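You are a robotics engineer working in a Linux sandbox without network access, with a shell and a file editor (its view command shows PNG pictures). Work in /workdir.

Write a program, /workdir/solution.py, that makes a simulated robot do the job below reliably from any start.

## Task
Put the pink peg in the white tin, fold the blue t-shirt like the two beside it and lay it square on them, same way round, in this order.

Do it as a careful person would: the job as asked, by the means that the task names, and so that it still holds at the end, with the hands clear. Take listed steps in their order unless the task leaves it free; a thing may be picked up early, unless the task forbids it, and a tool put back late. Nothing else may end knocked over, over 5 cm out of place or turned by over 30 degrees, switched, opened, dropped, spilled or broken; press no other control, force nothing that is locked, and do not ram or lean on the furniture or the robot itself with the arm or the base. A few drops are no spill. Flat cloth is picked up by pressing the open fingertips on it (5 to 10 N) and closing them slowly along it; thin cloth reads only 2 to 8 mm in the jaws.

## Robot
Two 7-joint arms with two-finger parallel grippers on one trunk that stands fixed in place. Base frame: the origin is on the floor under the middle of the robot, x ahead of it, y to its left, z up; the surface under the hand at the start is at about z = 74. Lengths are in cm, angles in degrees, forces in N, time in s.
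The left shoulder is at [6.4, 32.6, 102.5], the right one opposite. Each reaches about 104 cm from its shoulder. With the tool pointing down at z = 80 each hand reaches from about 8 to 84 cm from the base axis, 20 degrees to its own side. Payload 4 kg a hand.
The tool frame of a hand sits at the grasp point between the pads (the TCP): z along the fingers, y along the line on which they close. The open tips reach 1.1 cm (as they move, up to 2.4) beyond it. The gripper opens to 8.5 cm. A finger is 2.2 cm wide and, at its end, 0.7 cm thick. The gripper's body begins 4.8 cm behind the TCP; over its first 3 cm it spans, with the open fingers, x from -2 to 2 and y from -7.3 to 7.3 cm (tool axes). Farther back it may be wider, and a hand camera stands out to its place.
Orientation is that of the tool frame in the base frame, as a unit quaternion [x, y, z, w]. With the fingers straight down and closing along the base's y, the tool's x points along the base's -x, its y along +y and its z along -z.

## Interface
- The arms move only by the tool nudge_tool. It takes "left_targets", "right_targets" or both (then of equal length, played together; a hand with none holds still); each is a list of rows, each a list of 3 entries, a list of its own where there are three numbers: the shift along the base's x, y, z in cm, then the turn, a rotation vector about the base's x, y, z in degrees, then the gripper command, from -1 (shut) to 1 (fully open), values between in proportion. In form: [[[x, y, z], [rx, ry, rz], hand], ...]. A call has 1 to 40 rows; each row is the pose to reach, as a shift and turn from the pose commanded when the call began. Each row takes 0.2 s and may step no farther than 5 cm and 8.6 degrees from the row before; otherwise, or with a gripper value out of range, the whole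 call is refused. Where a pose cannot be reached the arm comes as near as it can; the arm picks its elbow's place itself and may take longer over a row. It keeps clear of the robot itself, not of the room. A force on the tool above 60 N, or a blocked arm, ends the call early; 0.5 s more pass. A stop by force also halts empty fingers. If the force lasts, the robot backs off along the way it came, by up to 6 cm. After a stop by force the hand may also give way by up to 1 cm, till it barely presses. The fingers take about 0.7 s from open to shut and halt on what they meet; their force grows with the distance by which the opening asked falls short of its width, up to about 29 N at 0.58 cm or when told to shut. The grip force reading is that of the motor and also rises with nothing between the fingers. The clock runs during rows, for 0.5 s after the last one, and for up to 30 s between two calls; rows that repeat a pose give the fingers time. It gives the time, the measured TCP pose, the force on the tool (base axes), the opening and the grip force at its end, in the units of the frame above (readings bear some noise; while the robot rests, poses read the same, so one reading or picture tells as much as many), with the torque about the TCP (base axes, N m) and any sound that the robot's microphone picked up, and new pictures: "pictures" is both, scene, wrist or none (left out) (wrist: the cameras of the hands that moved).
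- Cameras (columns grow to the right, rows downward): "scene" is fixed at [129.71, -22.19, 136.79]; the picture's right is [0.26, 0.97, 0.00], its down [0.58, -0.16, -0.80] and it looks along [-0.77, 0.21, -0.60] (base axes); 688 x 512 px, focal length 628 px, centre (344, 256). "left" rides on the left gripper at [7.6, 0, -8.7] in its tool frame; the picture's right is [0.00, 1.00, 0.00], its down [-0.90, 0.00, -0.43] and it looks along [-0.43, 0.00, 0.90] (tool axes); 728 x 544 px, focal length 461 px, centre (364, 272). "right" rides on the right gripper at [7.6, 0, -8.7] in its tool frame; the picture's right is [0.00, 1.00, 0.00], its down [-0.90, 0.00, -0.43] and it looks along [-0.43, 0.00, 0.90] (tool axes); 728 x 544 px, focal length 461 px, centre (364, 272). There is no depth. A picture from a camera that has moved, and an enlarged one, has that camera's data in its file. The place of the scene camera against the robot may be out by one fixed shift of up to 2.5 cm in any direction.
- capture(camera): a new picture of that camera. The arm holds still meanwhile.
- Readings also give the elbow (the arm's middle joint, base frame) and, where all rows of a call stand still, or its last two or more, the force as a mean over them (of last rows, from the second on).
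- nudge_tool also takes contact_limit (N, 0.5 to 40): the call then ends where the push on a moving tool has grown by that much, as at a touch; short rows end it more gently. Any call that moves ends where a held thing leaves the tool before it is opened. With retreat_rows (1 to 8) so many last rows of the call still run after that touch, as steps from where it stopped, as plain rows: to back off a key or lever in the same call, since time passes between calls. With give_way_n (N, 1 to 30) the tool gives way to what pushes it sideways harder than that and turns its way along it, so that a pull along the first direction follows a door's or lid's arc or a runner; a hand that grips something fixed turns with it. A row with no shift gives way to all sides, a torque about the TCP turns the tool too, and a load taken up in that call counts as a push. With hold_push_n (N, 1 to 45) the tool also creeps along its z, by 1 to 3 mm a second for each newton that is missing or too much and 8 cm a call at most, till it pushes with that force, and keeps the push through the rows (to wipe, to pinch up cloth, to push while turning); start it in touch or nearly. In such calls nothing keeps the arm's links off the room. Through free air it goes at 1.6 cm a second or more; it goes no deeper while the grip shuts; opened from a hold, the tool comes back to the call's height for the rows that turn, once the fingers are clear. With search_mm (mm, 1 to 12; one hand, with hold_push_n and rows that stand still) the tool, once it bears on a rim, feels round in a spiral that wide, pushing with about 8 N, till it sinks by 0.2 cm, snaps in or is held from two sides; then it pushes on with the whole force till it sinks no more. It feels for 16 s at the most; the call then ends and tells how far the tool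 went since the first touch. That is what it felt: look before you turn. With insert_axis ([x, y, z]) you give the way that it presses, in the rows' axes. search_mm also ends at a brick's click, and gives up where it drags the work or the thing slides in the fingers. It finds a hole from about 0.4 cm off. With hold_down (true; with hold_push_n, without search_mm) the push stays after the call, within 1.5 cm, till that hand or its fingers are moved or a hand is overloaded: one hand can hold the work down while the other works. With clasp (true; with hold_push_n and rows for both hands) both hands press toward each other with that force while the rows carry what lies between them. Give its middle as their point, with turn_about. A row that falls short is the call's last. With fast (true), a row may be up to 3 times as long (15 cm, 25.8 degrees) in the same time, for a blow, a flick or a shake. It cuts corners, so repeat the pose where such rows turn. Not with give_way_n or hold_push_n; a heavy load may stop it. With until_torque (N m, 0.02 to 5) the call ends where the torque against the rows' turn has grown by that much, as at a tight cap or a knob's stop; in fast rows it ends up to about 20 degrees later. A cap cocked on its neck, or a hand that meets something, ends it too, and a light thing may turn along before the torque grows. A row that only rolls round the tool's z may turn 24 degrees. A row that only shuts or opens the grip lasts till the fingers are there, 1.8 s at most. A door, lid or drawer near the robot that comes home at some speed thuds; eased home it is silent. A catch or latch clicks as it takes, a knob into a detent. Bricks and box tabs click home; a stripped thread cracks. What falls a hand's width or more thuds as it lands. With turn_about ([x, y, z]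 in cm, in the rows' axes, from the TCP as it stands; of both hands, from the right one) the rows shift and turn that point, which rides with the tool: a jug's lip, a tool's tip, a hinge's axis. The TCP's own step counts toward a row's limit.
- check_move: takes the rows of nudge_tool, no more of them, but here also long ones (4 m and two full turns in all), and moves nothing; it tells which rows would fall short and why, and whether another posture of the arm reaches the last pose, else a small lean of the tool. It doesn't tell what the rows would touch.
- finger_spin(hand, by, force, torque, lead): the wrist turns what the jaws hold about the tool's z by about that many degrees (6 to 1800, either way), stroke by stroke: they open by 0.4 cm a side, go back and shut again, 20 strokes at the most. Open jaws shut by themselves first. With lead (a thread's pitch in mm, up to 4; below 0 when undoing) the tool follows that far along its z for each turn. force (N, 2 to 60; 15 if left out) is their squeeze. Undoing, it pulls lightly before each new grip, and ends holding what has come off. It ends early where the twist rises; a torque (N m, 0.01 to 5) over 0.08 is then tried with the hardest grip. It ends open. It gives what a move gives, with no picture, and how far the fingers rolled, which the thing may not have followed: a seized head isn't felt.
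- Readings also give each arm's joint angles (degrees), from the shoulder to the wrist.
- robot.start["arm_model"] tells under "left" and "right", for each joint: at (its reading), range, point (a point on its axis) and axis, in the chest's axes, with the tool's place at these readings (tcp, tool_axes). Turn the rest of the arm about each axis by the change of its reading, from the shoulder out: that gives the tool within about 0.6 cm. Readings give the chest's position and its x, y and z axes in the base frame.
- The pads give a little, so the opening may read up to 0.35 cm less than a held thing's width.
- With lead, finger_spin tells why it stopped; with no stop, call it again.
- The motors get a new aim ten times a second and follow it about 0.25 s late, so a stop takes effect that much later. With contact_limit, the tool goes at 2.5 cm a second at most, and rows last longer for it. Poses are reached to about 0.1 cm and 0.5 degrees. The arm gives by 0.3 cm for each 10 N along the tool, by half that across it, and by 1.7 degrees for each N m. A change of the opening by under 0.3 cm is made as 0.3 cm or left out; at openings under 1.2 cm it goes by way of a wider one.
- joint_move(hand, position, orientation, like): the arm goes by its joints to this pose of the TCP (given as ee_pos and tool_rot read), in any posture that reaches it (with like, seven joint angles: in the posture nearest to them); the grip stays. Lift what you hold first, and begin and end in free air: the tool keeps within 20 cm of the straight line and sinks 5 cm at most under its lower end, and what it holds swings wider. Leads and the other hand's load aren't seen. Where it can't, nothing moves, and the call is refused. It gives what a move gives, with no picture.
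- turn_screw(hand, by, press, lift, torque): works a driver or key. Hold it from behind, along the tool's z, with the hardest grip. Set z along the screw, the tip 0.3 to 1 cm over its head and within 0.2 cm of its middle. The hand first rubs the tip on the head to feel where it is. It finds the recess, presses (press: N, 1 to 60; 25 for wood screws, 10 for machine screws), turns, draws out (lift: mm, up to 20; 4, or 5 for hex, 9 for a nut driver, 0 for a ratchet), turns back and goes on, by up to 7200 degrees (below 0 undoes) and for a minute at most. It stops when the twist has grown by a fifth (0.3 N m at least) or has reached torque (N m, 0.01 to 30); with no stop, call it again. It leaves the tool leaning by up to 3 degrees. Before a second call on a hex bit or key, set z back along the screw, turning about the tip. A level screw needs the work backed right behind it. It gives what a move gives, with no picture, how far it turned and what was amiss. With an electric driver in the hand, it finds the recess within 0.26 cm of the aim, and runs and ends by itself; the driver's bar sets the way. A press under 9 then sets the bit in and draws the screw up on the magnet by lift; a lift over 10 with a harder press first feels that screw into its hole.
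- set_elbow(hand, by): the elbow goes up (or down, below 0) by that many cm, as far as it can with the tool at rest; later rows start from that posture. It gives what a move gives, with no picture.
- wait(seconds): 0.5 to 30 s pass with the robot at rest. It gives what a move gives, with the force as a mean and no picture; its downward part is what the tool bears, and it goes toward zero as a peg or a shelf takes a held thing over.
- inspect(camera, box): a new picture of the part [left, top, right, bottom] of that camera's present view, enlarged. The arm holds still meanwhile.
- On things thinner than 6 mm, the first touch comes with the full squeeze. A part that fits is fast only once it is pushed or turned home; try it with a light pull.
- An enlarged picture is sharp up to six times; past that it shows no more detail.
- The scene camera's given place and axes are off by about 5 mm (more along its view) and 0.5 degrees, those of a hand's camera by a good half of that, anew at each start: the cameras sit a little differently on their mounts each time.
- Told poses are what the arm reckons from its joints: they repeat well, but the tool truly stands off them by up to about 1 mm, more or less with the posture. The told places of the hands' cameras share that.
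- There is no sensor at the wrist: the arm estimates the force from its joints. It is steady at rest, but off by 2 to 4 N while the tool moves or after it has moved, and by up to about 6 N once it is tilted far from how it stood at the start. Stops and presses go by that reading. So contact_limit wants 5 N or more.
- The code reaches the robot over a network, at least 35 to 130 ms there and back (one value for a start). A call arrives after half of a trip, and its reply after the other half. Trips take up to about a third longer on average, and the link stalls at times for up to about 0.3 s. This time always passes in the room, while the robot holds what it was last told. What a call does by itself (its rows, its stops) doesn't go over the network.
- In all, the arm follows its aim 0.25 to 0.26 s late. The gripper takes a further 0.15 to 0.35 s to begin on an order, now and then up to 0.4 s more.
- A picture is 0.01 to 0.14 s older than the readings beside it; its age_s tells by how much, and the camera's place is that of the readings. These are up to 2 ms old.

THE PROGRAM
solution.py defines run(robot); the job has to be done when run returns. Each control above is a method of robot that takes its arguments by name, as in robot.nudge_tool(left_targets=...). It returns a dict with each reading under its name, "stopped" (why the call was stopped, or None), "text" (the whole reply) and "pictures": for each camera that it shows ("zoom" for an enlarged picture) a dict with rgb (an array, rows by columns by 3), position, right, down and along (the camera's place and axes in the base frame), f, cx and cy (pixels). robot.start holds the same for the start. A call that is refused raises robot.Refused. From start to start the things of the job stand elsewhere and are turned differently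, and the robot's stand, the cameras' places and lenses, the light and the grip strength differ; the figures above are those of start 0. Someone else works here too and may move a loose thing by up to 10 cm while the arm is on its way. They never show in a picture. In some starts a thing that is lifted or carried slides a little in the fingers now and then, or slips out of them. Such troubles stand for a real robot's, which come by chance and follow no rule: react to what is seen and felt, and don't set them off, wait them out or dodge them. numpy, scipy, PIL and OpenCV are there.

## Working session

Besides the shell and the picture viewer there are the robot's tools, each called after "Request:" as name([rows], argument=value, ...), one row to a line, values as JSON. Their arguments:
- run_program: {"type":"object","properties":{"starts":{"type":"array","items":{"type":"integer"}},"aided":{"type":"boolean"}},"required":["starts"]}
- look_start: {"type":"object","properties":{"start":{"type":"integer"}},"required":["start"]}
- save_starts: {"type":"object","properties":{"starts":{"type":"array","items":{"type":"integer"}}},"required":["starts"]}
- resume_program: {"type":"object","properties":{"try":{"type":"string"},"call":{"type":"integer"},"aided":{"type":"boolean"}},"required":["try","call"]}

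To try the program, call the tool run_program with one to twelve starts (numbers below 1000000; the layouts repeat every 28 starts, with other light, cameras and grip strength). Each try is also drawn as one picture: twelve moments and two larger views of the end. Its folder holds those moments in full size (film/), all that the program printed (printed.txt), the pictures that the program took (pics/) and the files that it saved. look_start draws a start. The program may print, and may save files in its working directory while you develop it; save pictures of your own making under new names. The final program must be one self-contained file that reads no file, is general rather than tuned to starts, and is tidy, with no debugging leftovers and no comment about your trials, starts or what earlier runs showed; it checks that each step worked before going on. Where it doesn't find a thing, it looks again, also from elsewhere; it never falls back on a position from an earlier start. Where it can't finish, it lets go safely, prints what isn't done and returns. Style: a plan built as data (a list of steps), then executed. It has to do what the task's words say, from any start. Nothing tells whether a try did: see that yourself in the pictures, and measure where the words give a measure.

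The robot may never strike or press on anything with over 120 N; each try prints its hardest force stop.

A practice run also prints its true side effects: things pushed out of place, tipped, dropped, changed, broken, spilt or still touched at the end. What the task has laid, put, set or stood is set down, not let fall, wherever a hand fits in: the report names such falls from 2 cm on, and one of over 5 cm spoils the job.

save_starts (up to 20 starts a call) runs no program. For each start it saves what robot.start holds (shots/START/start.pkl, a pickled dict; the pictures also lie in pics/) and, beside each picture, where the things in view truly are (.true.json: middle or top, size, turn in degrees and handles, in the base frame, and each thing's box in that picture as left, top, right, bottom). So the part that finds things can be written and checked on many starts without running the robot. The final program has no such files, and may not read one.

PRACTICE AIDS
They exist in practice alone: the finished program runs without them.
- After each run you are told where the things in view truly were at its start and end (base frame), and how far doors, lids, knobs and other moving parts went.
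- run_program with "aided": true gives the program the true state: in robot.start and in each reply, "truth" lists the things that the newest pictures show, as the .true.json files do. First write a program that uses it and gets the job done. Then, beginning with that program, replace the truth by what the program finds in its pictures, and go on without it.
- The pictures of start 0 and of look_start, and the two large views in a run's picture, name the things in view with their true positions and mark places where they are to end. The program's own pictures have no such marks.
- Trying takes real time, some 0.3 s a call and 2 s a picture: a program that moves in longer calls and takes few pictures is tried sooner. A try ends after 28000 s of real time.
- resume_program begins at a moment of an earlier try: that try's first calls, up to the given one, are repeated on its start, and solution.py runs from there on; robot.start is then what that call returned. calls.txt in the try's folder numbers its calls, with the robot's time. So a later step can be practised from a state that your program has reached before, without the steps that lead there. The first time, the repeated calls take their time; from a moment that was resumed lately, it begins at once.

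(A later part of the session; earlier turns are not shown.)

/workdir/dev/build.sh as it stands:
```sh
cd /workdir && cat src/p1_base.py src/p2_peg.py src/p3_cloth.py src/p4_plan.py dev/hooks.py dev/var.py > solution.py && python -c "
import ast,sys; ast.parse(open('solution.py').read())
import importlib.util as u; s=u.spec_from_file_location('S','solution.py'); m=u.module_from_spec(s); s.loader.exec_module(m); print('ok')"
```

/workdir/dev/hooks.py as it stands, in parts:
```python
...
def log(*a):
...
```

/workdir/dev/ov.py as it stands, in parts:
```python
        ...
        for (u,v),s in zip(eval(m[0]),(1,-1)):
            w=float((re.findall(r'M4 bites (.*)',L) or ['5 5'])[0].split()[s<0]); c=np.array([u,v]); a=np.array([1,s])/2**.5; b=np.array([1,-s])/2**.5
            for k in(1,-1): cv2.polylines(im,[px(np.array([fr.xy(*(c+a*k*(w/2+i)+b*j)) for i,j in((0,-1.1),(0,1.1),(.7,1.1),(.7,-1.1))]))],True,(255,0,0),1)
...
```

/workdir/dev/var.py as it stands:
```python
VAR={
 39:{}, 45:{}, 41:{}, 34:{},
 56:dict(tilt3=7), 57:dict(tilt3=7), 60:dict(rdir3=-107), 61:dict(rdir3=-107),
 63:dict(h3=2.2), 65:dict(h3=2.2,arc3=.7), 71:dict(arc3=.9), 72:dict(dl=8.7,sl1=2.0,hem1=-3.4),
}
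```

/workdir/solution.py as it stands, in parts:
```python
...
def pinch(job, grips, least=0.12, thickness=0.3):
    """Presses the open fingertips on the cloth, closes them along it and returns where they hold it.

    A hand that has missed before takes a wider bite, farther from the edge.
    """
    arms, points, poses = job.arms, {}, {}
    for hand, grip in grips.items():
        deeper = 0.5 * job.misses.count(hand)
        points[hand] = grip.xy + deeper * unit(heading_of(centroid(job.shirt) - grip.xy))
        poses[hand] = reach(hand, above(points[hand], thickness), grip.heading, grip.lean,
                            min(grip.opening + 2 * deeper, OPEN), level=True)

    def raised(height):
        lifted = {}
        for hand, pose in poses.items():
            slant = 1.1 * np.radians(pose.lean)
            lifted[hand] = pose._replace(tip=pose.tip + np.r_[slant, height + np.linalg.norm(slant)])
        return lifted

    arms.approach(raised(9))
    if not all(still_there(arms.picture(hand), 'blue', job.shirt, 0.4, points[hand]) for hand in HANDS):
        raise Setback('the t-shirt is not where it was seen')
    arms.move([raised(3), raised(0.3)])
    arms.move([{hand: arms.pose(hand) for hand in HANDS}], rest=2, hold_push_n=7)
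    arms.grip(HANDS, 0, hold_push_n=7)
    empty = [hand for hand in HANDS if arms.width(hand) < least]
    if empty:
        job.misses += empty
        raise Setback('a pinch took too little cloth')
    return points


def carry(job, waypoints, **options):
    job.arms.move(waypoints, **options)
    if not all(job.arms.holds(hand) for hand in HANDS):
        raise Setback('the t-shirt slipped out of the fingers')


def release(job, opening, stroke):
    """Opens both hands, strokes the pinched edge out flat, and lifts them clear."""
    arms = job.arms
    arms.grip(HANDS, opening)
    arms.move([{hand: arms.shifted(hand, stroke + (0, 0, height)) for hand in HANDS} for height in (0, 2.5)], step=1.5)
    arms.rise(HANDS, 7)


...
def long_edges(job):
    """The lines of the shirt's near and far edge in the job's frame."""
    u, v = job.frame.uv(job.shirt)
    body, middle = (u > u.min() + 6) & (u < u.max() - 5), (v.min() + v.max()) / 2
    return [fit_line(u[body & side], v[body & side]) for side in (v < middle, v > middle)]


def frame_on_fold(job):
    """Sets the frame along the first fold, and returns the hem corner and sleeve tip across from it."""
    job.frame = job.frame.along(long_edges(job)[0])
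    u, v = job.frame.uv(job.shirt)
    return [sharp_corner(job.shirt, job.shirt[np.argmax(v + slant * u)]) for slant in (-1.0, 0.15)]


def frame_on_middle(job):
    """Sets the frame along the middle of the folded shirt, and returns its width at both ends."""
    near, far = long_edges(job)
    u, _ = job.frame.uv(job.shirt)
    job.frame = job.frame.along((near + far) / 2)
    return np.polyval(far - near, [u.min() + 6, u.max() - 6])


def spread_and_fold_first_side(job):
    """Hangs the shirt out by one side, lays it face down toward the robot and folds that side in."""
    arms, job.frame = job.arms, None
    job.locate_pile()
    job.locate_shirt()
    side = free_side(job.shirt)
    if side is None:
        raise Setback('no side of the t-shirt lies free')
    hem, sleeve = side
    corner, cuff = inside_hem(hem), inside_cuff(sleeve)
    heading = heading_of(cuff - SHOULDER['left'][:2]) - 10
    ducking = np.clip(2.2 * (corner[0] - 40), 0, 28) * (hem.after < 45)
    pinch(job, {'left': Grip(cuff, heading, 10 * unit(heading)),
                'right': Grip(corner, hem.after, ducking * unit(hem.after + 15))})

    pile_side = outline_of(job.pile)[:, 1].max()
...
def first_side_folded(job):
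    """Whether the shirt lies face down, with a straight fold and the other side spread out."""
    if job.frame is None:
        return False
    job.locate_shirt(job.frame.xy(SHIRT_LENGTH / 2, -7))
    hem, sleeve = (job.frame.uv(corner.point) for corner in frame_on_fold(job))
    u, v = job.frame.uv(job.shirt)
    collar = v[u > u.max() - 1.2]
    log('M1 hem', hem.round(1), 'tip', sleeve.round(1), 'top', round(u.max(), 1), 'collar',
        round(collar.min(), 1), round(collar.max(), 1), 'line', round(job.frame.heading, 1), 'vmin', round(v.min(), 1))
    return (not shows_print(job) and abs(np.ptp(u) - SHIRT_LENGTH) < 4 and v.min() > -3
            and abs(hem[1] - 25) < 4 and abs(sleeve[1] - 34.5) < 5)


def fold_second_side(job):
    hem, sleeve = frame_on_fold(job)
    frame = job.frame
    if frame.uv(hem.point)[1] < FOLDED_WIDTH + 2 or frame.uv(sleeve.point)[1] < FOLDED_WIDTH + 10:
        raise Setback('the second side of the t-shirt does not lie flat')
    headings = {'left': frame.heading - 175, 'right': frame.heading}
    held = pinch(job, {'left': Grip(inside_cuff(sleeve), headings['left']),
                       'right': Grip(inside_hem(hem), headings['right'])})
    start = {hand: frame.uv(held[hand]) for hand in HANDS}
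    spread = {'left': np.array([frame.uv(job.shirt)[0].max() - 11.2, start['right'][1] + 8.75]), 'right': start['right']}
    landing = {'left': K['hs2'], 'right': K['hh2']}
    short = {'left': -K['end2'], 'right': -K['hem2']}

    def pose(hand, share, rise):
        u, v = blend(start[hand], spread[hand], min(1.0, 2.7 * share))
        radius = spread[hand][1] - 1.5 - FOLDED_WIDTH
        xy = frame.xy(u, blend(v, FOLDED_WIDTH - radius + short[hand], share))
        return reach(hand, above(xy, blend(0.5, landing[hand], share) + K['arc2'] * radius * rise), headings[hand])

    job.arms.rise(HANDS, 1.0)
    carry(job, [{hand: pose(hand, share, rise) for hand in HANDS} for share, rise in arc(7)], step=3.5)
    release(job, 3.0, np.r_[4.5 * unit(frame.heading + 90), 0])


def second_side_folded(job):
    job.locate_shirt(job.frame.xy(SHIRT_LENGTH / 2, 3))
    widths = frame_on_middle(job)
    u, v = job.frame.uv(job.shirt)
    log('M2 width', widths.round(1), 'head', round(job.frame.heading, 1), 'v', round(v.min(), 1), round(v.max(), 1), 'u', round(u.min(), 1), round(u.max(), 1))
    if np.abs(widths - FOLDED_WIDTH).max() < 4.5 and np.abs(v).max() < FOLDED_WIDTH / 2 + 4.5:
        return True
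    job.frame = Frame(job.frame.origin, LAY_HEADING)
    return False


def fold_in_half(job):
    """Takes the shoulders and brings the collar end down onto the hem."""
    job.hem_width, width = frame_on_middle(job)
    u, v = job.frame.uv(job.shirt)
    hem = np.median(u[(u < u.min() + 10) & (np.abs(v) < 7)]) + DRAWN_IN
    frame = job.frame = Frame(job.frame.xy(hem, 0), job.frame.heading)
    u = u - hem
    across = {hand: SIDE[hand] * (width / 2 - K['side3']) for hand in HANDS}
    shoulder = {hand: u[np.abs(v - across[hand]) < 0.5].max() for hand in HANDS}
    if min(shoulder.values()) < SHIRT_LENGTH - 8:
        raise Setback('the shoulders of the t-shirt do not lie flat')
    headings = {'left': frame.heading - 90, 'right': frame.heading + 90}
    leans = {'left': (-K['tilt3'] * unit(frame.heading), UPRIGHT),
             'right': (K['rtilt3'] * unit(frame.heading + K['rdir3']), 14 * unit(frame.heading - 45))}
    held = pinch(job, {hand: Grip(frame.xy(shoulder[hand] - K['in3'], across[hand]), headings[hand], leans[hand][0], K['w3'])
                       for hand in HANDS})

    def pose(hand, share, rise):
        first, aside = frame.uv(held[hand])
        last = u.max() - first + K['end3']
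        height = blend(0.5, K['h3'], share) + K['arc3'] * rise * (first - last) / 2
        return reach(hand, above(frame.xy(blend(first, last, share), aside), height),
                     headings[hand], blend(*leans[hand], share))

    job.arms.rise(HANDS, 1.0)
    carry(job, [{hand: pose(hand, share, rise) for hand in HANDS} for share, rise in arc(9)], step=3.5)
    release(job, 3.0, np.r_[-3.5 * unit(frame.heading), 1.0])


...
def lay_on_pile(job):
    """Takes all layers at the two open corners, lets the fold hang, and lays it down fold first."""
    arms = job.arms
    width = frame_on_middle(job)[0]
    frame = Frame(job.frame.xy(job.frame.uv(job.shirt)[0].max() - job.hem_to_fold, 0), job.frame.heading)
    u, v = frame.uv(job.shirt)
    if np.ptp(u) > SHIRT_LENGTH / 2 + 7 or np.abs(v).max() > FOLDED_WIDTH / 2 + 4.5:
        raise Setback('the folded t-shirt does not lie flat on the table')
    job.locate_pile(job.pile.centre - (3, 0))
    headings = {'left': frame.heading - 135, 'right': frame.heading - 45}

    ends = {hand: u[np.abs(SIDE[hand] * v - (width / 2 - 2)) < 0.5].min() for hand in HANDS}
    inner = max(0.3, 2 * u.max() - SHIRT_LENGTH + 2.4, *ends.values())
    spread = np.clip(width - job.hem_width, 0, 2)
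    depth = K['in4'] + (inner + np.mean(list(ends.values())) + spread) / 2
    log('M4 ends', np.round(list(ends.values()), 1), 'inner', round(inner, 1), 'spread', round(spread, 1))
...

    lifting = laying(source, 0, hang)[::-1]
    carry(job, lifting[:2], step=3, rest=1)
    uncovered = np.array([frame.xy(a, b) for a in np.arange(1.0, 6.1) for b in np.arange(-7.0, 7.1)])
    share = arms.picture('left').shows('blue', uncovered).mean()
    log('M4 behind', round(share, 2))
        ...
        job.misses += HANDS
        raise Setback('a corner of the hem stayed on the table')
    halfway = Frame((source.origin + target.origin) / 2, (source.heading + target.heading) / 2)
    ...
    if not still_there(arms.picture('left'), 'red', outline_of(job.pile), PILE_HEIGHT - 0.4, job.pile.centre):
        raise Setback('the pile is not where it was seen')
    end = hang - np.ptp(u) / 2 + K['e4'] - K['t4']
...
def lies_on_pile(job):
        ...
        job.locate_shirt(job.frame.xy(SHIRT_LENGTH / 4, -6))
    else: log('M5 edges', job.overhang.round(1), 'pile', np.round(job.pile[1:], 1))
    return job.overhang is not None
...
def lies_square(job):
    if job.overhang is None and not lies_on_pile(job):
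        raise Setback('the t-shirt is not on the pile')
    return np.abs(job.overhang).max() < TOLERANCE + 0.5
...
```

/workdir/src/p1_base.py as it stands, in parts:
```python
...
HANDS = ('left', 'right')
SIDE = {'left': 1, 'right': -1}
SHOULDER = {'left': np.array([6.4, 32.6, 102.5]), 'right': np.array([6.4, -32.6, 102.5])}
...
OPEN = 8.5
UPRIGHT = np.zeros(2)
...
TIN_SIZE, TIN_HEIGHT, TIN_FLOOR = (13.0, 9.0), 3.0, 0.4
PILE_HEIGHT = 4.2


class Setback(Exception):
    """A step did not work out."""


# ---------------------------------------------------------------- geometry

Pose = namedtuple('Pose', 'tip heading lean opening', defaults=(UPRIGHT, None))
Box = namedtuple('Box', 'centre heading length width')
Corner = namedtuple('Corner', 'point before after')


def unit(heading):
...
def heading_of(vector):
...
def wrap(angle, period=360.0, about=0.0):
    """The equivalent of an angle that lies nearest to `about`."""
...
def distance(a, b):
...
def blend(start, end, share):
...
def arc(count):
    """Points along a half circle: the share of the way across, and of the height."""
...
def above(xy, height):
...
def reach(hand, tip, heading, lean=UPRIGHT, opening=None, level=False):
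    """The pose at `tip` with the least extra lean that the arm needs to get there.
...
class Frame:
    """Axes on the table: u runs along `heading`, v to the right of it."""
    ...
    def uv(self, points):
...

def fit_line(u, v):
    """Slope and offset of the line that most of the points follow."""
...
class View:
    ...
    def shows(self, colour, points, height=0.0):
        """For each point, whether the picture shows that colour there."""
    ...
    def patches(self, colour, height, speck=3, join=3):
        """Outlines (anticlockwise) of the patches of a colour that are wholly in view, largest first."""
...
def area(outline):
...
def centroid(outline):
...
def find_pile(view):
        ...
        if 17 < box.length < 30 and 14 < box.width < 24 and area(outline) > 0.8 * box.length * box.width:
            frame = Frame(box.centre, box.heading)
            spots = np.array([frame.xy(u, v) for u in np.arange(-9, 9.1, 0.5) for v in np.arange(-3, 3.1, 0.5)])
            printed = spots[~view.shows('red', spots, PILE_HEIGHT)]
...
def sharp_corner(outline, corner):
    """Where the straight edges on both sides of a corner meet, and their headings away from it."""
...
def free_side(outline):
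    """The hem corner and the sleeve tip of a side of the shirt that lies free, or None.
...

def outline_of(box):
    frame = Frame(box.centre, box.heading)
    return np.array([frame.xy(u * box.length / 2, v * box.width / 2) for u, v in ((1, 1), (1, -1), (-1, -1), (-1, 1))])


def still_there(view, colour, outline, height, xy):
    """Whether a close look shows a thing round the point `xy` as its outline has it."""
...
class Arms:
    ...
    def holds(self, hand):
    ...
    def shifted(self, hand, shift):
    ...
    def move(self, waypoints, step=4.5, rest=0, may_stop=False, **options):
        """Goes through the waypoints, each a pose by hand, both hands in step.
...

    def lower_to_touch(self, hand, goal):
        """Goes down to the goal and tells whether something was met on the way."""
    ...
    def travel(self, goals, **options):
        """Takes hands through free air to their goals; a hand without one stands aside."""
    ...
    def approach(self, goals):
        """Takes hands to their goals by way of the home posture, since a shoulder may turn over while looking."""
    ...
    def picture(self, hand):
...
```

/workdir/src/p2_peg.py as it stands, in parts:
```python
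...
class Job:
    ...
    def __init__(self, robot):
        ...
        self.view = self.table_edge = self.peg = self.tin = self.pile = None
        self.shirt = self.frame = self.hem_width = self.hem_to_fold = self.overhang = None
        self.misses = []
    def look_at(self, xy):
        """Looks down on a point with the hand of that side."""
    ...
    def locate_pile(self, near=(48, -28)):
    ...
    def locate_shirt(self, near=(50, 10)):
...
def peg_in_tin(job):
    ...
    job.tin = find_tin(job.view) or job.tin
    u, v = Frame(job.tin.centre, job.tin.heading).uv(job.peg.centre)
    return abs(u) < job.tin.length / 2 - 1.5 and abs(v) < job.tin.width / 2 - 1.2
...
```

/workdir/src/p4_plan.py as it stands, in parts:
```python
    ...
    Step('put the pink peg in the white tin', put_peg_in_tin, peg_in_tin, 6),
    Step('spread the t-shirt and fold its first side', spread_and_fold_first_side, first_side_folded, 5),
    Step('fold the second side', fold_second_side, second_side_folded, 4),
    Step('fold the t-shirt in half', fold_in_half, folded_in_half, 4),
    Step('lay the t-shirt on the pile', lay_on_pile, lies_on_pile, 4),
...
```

View /workdir/view/out.png

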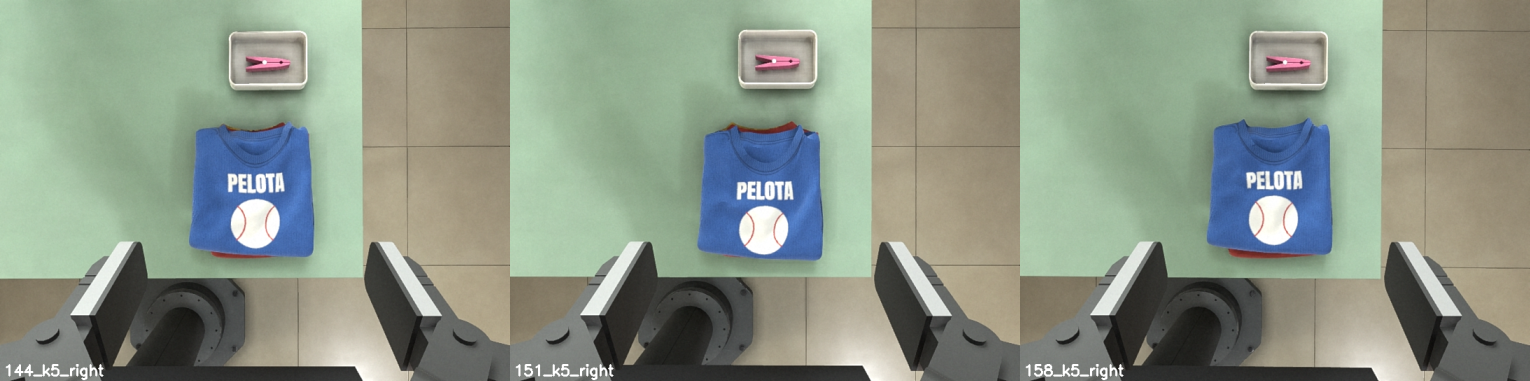

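```bash
cd /workdir && cp -r src src_021 && cat > src/p3_cloth.py <<'E'
# ---------------------------------------------------------------- handling cloth

def pinch(job, grips, least=0.12, thickness=0.3):
    """Presses the open fingertips on the cloth, closes them along it and returns where they hold it.

    A hand that has missed before takes a wider bite, farther from the edge.
    """
    arms, points, poses = job.arms, {}, {}
    for hand, grip in grips.items():
        deeper = 0.5 * job.misses.count(hand)
        points[hand] = grip.xy + deeper * unit(heading_of(centroid(job.shirt) - grip.xy))
        poses[hand] = reach(hand, above(points[hand], thickness), grip.heading, grip.lean,
                            min(grip.opening + 2 * deeper, OPEN), level=True)

    def raised(height):
        lifted = {}
        for hand, pose in poses.items():
            slant = 1.1 * np.radians(pose.lean)
            lifted[hand] = pose._replace(tip=pose.tip + np.r_[slant, height + np.linalg.norm(slant)])
        return lifted

    arms.approach(raised(9))
    if not all(still_there(arms.picture(hand), 'blue', job.shirt, 0.4, points[hand]) for hand in HANDS):
        raise Setback('the t-shirt is not where it was seen')
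    arms.move([raised(3), raised(0.3)])
    arms.press(HANDS)
    arms.grip(HANDS, 0, hold_push_n=CLOTH_PUSH)
    empty = [hand for hand in HANDS if arms.width(hand) < least]
    if empty:
        job.misses += empty
        raise Setback('a pinch took too little cloth')
    return points


def carry(job, waypoints, **options):
    job.arms.move(waypoints, **options)
    if not all(job.arms.holds(hand) for hand in HANDS):
        raise Setback('the t-shirt slipped out of the fingers')


def release(job, opening, stroke):
    """Opens both hands, strokes the pinched edge out flat, and lifts them clear."""
    arms = job.arms
    arms.grip(HANDS, opening)
    arms.move([{hand: arms.shifted(hand, stroke + (0, 0, height)) for hand in HANDS} for height in (0, 2.5)], step=1.5)
    arms.rise(HANDS, 7)


def inside_hem(hem):
    return hem.point + HEM_INSET * (unit(hem.before) + unit(hem.after))


def inside_cuff(sleeve):
    return sleeve.point + 1.8 * unit(sleeve.after) + 1.2 * unit(sleeve.before)


def shows_print(job):
    (x0, y0), (x1, y1) = job.shirt.min(axis=0), job.shirt.max(axis=0)
    inside = [(x, y) for x in np.arange(x0, x1) for y in np.arange(y0, y1)
              if cv2.pointPolygonTest(job.shirt.astype(np.float32), (x, y), True) > 1.5]
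    return job.view.shows('white', np.array(inside), 1.0).sum() > 15


def long_edges(job):
    """The lines of the shirt's near and far edge in the job's frame."""
    u, v = job.frame.uv(job.shirt)
    body, middle = (u > u.min() + 6) & (u < u.max() - 5), (v.min() + v.max()) / 2
    return [fit_line(u[body & side], v[body & side]) for side in (v < middle, v > middle)]


def frame_on_fold(job):
    """Sets the frame along the first fold, and returns the hem corner and sleeve tip across from it."""
    job.frame = job.frame.along(long_edges(job)[0])
    u, v = job.frame.uv(job.shirt)
    return [sharp_corner(job.shirt, job.shirt[np.argmax(v + slant * u)]) for slant in (-1.0, 0.15)]


def frame_on_middle(job):
    """Sets the frame along the middle of the folded shirt, and returns its width at both ends."""
    near, far = long_edges(job)
    u, _ = job.frame.uv(job.shirt)
    job.frame = job.frame.along((near + far) / 2)
    return np.polyval(far - near, [u.min() + 6, u.max() - 6])


# ---------------------------------------------------------------- folding

def spread_and_fold_first_side(job):
    """Hangs the shirt out by one side, lays it face down toward the robot and folds that side in."""
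    arms, job.frame = job.arms, None
    job.locate_pile()
    job.locate_shirt()
    side = free_side(job.shirt)
    if side is None:
        raise Setback('no side of the t-shirt lies free')
    hem, sleeve = side
    corner, cuff = inside_hem(hem), inside_cuff(sleeve)
    heading = heading_of(cuff - SHOULDER['left'][:2]) - 10
    ducking = np.clip(2.2 * (corner[0] - 40), 0, 28) * (hem.after < 45)
    pinch(job, {'left': Grip(cuff, heading, 10 * unit(heading)),
                'right': Grip(corner, hem.after, ducking * unit(hem.after + 15))})

    pile_side = outline_of(job.pile)[:, 1].max()
    middle = np.array([max(51.0, job.table_edge + 15.5), max(8.0, pile_side + 10.5 + SHIRT_LENGTH / 2)])
    frame = Frame(middle - SHIRT_LENGTH / 2 * unit(LAY_HEADING), LAY_HEADING)
    forward = unit(LAY_HEADING - 90)
    far, near, sleeve_near = 31.0, -13.0, -21.3
    hem_landing, sleeve_landing = -3.7, 1.5
    hanging_heading = {'left': 25.0, 'right': 45.0}
    final_heading = {'left': wrap(heading + LAY_HEADING + 61 - sleeve.after), 'right': LAY_HEADING}

    def hands(hem_v, hem_height, sleeve_v, sleeve_height, lean=0.0, turned=0.0, slack=0.0):
        tips = {'right': above(frame.xy(HEM_INSET + slack, hem_v), hem_height),
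                'left': above(frame.xy(HEM_INSET + HEM_TO_CUFF - slack, sleeve_v), sleeve_height)}
        return {hand: reach(hand, tips[hand], blend(hanging_heading[hand], final_heading[hand], turned), lean * forward)
                for hand in HANDS}

    def hanging(v, height, lean, slack=0.0):
        return hands(v, height, v, height + SLEEVE_REACH, lean, slack=slack)

    halfway = (cuff + frame.xy(HEM_INSET + HEM_TO_CUFF, far - 4)) / 2
    swung = unit((heading_of(cuff - corner) + LAY_HEADING) / 2)
    carry(job, [{'left': arms.shifted('left', (-1, 2, 10)), 'right': arms.shifted('right', (0, 0, 6))}])
    carry(job, [{'left': reach('left', above(halfway, 28), 0, 30 * unit(0)),
                 'right': reach('right', above(halfway - 30 * swung, 22), 15, max(ducking, 15) * unit(15))},
                hanging(far - 3, 42.5, 42, 0.3), hanging(far, 42, 45, 0.3)], rest=3)
    carry(job, [hanging(far, 37.5, 45, 0.3), hanging(far - 9, 30, 40, 0.2), hanging(near + 4, 5, 8),
                hands(near, 1.5, sleeve_near, 3)], step=3.5)
    carry(job, [hands(blend(near, hem_landing, share), 1.2 + 3.8 * rise,
                      blend(sleeve_near, sleeve_landing, share), 1.3 + 11 * rise, turned=share)
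                for share, rise in arc(6)], step=3.5)
    release(job, 3.0, np.r_[4.5 * forward, 0])
    job.frame = frame


def first_side_folded(job):
    """Whether the shirt lies face down, with a straight fold and the other side spread out."""
    if job.frame is None:
        return False
    job.locate_shirt(job.frame.xy(SHIRT_LENGTH / 2, -7))
    hem, sleeve = (job.frame.uv(corner.point) for corner in frame_on_fold(job))
    u, v = job.frame.uv(job.shirt)
    return (not shows_print(job) and abs(np.ptp(u) - SHIRT_LENGTH) < 4 and v.min() > -3
            and abs(hem[1] - FOLD_TO_HEM) < 4 and abs(sleeve[1] - FOLD_TO_SLEEVE) < 5)


def fold_second_side(job):
    """Takes the far hem corner and cuff and turns them in, pulling the sleeve straight on the way."""
    hem, sleeve = frame_on_fold(job)
    frame = job.frame
    if frame.uv(hem.point)[1] < FOLDED_WIDTH + 2 or frame.uv(sleeve.point)[1] < FOLDED_WIDTH + 10:
        raise Setback('the second side of the t-shirt does not lie flat')
    headings = {'left': frame.heading - 175, 'right': frame.heading}
    held = pinch(job, {'left': Grip(inside_cuff(sleeve), headings['left']),
                       'right': Grip(inside_hem(hem), headings['right'])})
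    start = {hand: frame.uv(held[hand]) for hand in HANDS}
    collar = frame.uv(job.shirt)[0].max()
    spread = {'left': np.array([collar - CUFF_TO_COLLAR, start['right'][1] + SLEEVE_REACH]), 'right': start['right']}
    landing, short = {'left': 1.9, 'right': 1.3}, {'left': 2.4, 'right': 0.3}

    def pose(hand, share, rise):
        u, v = blend(start[hand], spread[hand], min(1.0, 2.7 * share))
        radius = spread[hand][1] - DRAWN_IN - FOLDED_WIDTH
        xy = frame.xy(u, blend(v, FOLDED_WIDTH - radius + short[hand], share))
        return reach(hand, above(xy, blend(0.5, landing[hand], share) + 0.8 * radius * rise), headings[hand])

    job.arms.rise(HANDS, 1.0)
    carry(job, [{hand: pose(hand, share, rise) for hand in HANDS} for share, rise in arc(7)], step=3.5)
    release(job, 3.0, np.r_[4.5 * unit(frame.heading + 90), 0])


def second_side_folded(job):
    job.locate_shirt(job.frame.xy(SHIRT_LENGTH / 2, 3))
    widths = frame_on_middle(job)
    _, v = job.frame.uv(job.shirt)
    return np.abs(widths - FOLDED_WIDTH).max() < 4.5 and np.abs(v).max() < FOLDED_WIDTH / 2 + 4.5


def fold_in_half(job):
    """Takes the shoulders and brings the collar end down onto the hem."""
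    job.hem_width, width = frame_on_middle(job)
    u, v = job.frame.uv(job.shirt)
    hem = np.median(u[(u < u.min() + 10) & (np.abs(v) < 7)]) + DRAWN_IN
    frame = job.frame = Frame(job.frame.xy(hem, 0), job.frame.heading)
    u = u - hem
    across = {hand: SIDE[hand] * (width / 2 - CORNER_INSET) for hand in HANDS}
    shoulder = {hand: u[np.abs(v - across[hand]) < 0.5].max(initial=0) for hand in HANDS}
    if min(shoulder.values()) < SHIRT_LENGTH - 8:
        raise Setback('the shoulders of the t-shirt do not lie flat')
    headings = {'left': frame.heading - 90, 'right': frame.heading + 90}
    first_lean = {'left': -10 * unit(frame.heading), 'right': 25 * unit(frame.heading - 100)}
    last_lean = {'left': UPRIGHT, 'right': 14 * unit(frame.heading - 45)}
    held = pinch(job, {hand: Grip(frame.xy(shoulder[hand] - CORNER_INSET, across[hand]), headings[hand],
                                  first_lean[hand], 4.0) for hand in HANDS})

    def pose(hand, share, rise):
        first, aside = frame.uv(held[hand])
        last = u.max() - first + 1.1
        height = blend(0.5, 2.8, share) + 0.4 * (first - last) * rise
        return reach(hand, above(frame.xy(blend(first, last, share), aside), height),
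                     headings[hand], blend(first_lean[hand], last_lean[hand], share))

    job.arms.rise(HANDS, 1.0)
    carry(job, [{hand: pose(hand, share, rise) for hand in HANDS} for share, rise in arc(9)], step=3.5)
    release(job, 3.0, np.r_[-3.5 * unit(frame.heading), 1.0])


def folded_in_half(job):
    job.locate_shirt(job.frame.xy(SHIRT_LENGTH / 4, -6))
    frame_on_middle(job)
    u, _ = job.frame.uv(job.shirt)
    job.hem_to_fold = u.max()
    return np.ptp(u) < SHIRT_LENGTH / 2 + 7 and shows_print(job)


# ---------------------------------------------------------------- the pile

def corner_grips(job, frame, width):
    """Bites across the two open corners, wide enough to take in the hem under the shoulders."""
    u, v = frame.uv(job.shirt)
    ends = {hand: u[np.abs(SIDE[hand] * v - (width / 2 - CORNER_INSET)) < 0.4].min(initial=3) for hand in HANDS}
    inner = max(0.3, 2 * u.max() - SHIRT_LENGTH + 2.4, *ends.values())
    spread = np.clip(width - job.hem_width, 0, 2)
    depth = CORNER_INSET + (inner + np.mean(list(ends.values())) + spread) / 2
    grips = {}
    for hand, turn, tilt in (('left', -135, 10), ('right', -45, 16)):
        inset, heading = np.clip(depth - ends[hand], CORNER_INSET, 2.5), frame.heading + turn
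        grips[hand] = Grip(frame.xy(depth, SIDE[hand] * (width / 2 - inset)), heading, tilt * unit(heading), 3.2 * inset)
    return grips


def lay_on_pile(job):
    """Takes all layers at the two open corners, lets the fold hang, and lays it down fold first."""
    arms = job.arms
    width = frame_on_middle(job)[0]
    frame = Frame(job.frame.xy(job.frame.uv(job.shirt)[0].max() - job.hem_to_fold, 0), job.frame.heading)
    u, v = frame.uv(job.shirt)
    if np.ptp(u) > SHIRT_LENGTH / 2 + 7 or np.abs(v).max() > FOLDED_WIDTH / 2 + 4.5:
        raise Setback('the folded t-shirt does not lie flat on the table')
    job.locate_pile(job.pile.centre - (3, 0))
    grips = corner_grips(job, frame, width)
    held = {hand: frame.uv(xy) for hand, xy in pinch(job, grips, least=0.5, thickness=0.6).items()}
    hang = u.max() - np.mean([held[hand][0] for hand in HANDS])
    source = Frame(frame.xy(u.max(), 0), frame.heading - 180)
    pile = frame_of(job.pile)
    target = Frame(pile.xy(-TOUCH_DOWN, 0.3), pile.heading)

    def hands(place, ahead, height):
        leans = {'left': 15 * unit(place.heading - 90), 'right': 16 * unit(place.heading + 110)}
        return {hand: reach(hand, above(place.xy(ahead, 0.3 * SIDE[hand] - held[hand][1]), height),
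                            min(grips[hand].heading + place.heading - source.heading, 143), leans[hand])
                for hand in HANDS}

    def laying(place, base, end):
        return [hands(place, 0, base + hang - 0.5), hands(place, 6, base + hang - 4),
                hands(place, (end + 3) / 2, base + hang / 2), hands(place, end - 3, base + 4.3)]

    lifting = laying(source, 0, hang)[::-1]
    carry(job, lifting[:2], step=3, rest=1)
    uncovered = np.array([frame.xy(a, b) for a in np.arange(1.0, 6.1) for b in np.arange(-7.0, 7.1)])
    if arms.picture('left').shows('blue', uncovered).mean() > 0.2:
        job.misses += HANDS
        raise Setback('a corner of the hem stayed on the table')
    halfway = Frame((source.origin + target.origin) / 2, (source.heading + target.heading) / 2)
    carry(job, lifting[2:] + [hands(source, 0, 25), hands(halfway, 0, 30), hands(target, 0, 29)], step=3, rest=2)
    if not still_there(arms.picture('left'), 'red', outline_of(job.pile), PILE_HEIGHT - 0.4, job.pile.centre):
        raise Setback('the pile is not where it was seen')
    end = TOUCH_DOWN + hang - np.ptp(u) / 2 - 0.5
    carry(job, laying(target, PILE_HEIGHT, end) + [hands(target, end, PILE_HEIGHT + 1.3)], step=2.5)
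    release(job, 4.5, np.array([0, 0, 0.5]))
    pat(job, [(along, aside) for along in (-8, -4, 0, 4, 7.5) for aside in (-4.3, 4.3)])


def over_pile(job, place, height, opening):
    tip = above(frame_of(job.pile).xy(*place), PILE_HEIGHT + height)
    return {'right': reach('right', tip, job.pile.heading, opening=opening, level=True)}


def pat(job, places):
    """Presses the shirt flat on the pile with the fingertips, one place after the other."""
    job.arms.travel(over_pile(job, places[0], 10, 4.0))
    job.arms.move([over_pile(job, place, height, 4.0) for place in places for height in (5.5, 2.2, 1.2, 1.2, 5.5)], step=3)
    job.arms.rise(['right'], 5)


def slide(job, place, shift):
    """Presses on the shirt at a place on the pile and slides it there; the cloth lags behind the fingers."""
    arms = job.arms
    stroke = (np.linalg.norm(shift) + SLIDE_LAG) * unit(heading_of(shift @ frame_of(job.pile).axes))
    arms.travel(over_pile(job, place, 10, OPEN))
    arms.move([over_pile(job, place, 0.5, OPEN)], step=2)
    arms.press(['right'])
    arms.move([{'right': arms.shifted('right', np.r_[stroke, 0])}], step=0.5, rest=1, hold_push_n=CLOTH_PUSH)
    arms.rise(['right'], 8)


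def shirt_on_pile(job):
    """Looks for the shirt on the pile, and keeps its outline if it is there."""
    outlines = job.look_at(job.pile.centre).patches('blue', PILE_HEIGHT + 1.0, join=5)
    found = bool(outlines) and area(outlines[0]) > 150 and distance(centroid(outlines[0]), job.pile.centre) < 10
    if found:
        job.shirt = outlines[0]
    return found


def lies_on_pile(job):
    if shirt_on_pile(job):
        return True
    job.locate_shirt(job.frame.xy(SHIRT_LENGTH / 4, -6))
    return False


def worst_misfit(job):
    """The place and shift that would best centre the shirt: lengthwise, or crosswise at one of its ends."""
    u, v = frame_of(job.pile).uv(job.shirt)
    along = (u.min() + u.max()) / 2
    misfits = [((along, 0), np.array([-along, 0]))]
    for end in (along - 6, along + 5):
        across = v[np.abs(u - end) < 2]
        if len(across):
            aside = (across.min() + across.max()) / 2
            misfits.append(((end, aside), np.array([0, -aside])))
    return max(misfits, key=lambda misfit: np.linalg.norm(misfit[1]))


def square_up(job):
    for _ in range(3):
        place, shift = worst_misfit(job)
        if np.linalg.norm(shift) < 0.7:
            return
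        slide(job, place, shift)
        if not shirt_on_pile(job):
            raise Setback('the t-shirt is not on the pile')


def lies_square(job):
    u, v = frame_of(job.pile).uv(job.shirt)
    overhang = np.array([-u.min(), u.max(), -v.min(), v.max()]) - np.repeat([job.pile.length, job.pile.width], 2) / 2
    return np.abs(overhang).max() < TOLERANCE


E
python - <<'E'
import re
p='/workdir/src/p1_base.py'; s=open(p).read()
s=s.replace('''PILE_HEIGHT = 4.2
''','''PILE_HEIGHT = 4.2

SHIRT_LENGTH, FOLDED_WIDTH = 43.3, 18.1
HEM_TO_CUFF, CUFF_TO_COLLAR, SLEEVE_REACH = 30.6, 11.2, 8.7
FOLD_TO_HEM, FOLD_TO_SLEEVE = 25.0, 34.5
HEM_INSET, CORNER_INSET = 1.3, 1.6
LAY_HEADING = 100.0
DRAWN_IN = 1.5
TOUCH_DOWN = 12.0
SLIDE_LAG = 1.25
CLOTH_PUSH = 7
TOLERANCE = 2.5
''')
s=s.replace('''Corner = namedtuple('Corner', 'point before after')
''','''Corner = namedtuple('Corner', 'point before after')
Grip = namedtuple('Grip', 'xy heading lean opening', defaults=(UPRIGHT, 3.5))
''')
s=s.replace('''def outline_of(box):
    frame = Frame(box.centre, box.heading)
    return np.array([frame.xy(u * box.length / 2, v * box.width / 2) for u, v in ((1, 1), (1, -1), (-1, -1), (-1, 1))])


''','')
s=s.replace('''def fit_line(u, v):''','''def frame_of(box):
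    return Frame(box.centre, box.heading)


def outline_of(box):
    corners = ((1, 1), (1, -1), (-1, -1), (-1, 1))
    return np.array([frame_of(box).xy(u * box.length / 2, v * box.width / 2) for u, v in corners])


def fit_line(u, v):''')
s=s.replace("            frame = Frame(box.centre, box.heading)\n","            frame = frame_of(box)\n")
s=s.replace('''    def lower_to_touch(''','''    def press(self, hands):
        self.move([{hand: self.pose(hand) for hand in hands}], rest=2, hold_push_n=CLOTH_PUSH)

    def lower_to_touch(''')
open(p,'w').write(s)
p='/workdir/src/p2_peg.py'; s=open(p).read()
s=s.replace("self.hem_to_fold = self.overhang = None","self.hem_to_fold = None")
s=s.replace("Frame(job.tin.centre, job.tin.heading).uv","frame_of(job.tin).uv")
open(p,'w').write(s)
E
cat > dev/logs.py <<'E'
def _after(name,fn):
    f=globals()[name]
    def g(job,*a,**k):
        r=f(job,*a,**k)
        try: fn(job,r,*a)
        except Exception as e: log('logerr',name,repr(e))
        return r
    g.__name__=name; globals()[name]=g
def _m1(job,r):
    fr=job.frame; hem,sl=(fr.uv(c.point) for c in frame_on_fold(job)); job.frame=fr; u,v=fr.uv(job.shirt)
    log('M1 hem',hem.round(1),'tip',sl.round(1),'top',round(u.max(),1),'line',round(fr.heading,1))
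def _m2(job,r):
    fr=job.frame; w=frame_on_middle(job); job.frame=fr; u,v=fr.uv(job.shirt)
    log('M2 width',w.round(1),'head',round(fr.heading,1),'v',round(v.min(),1),round(v.max(),1),'u',round(u.min(),1),round(u.max(),1))
def _m4(job,r,frame,w):
    log('M4 bites',*[round(g.opening,1) for g in r.values()]); log('M4 held',[frame.uv(g.xy).round(1).tolist() for g in r.values()])
def _m5(job,r):
    u,v=frame_of(job.pile).uv(job.shirt)
    log('M5 edges',(np.array([-u.min(),u.max(),-v.min(),v.max()])-np.repeat([job.pile.length,job.pile.width],2)/2).round(1))
_after('first_side_folded',_m1); _after('second_side_folded',_m2); _after('folded_in_half',_m2); _after('corner_grips',_m4); _after('shirt_on_pile',_m5)
_after('slide',lambda job,r,p,s: log('M5 slide',np.round(p,1),s.round(1)))
PLAN=[s._replace(act=globals().get(s.act.__name__,s.act),check=globals().get(s.check.__name__,s.check)) for s in PLAN]
K={}
E
echo 'VAR={}' > dev/var.py
sed -i 's#src/p4_plan.py dev/hooks.py#src/p4_plan.py dev/logs.py dev/hooks.py#' dev/build.sh && sh dev/build.sh
```

```text
ok
```

```bash
cd /workdir && python - <<'E'
p='/workdir/src/p3_cloth.py'; s=open(p).read()
s=s.replace('''    job.locate_shirt(job.frame.xy(SHIRT_LENGTH / 2, 3))
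    widths = frame_on_middle(job)
    _, v = job.frame.uv(job.shirt)
    return np.abs(widths - FOLDED_WIDTH).max() < 4.5 and np.abs(v).max() < FOLDED_WIDTH / 2 + 4.5
''','''    first_fold = job.frame
    job.locate_shirt(first_fold.xy(SHIRT_LENGTH / 2, 3))
    widths = frame_on_middle(job)
    _, v = job.frame.uv(job.shirt)
    if np.abs(widths - FOLDED_WIDTH).max() < 4.5 and np.abs(v).max() < FOLDED_WIDTH / 2 + 4.5:
        return True
    job.frame = first_fold
    return False
''')
open(p,'w').write(s)
E
sh dev/build.sh; python - <<'E'
used=set(range(32))|{34,35,38,39,41,42,45,54,55,56,57,58,60,61,63,65,71,72,82,106,110,131,138,150,166,194,222}
print(sorted({s%28 for s in (34,39,41,45,56,57,60,61,63,65,71,72)}))
print([(s,s%28) for s in range(84,112) if s not in used])
E
```

```text
ok
[0, 1, 4, 5, 6, 7, 9, 11, 13, 15, 16, 17]
[(84, 0), (85, 1), (86, 2), (87, 3), (88, 4), (89, 5), (90, 6), (91, 7), (92, 8), (93, 9), (94, 10), (95, 11), (96, 12), (97, 13), (98, 14), (99, 15), (100, 16), (101, 17), (102, 18), (103, 19), (104, 20), (105, 21), (107, 23), (108, 24), (109, 25), (111, 27)]
```

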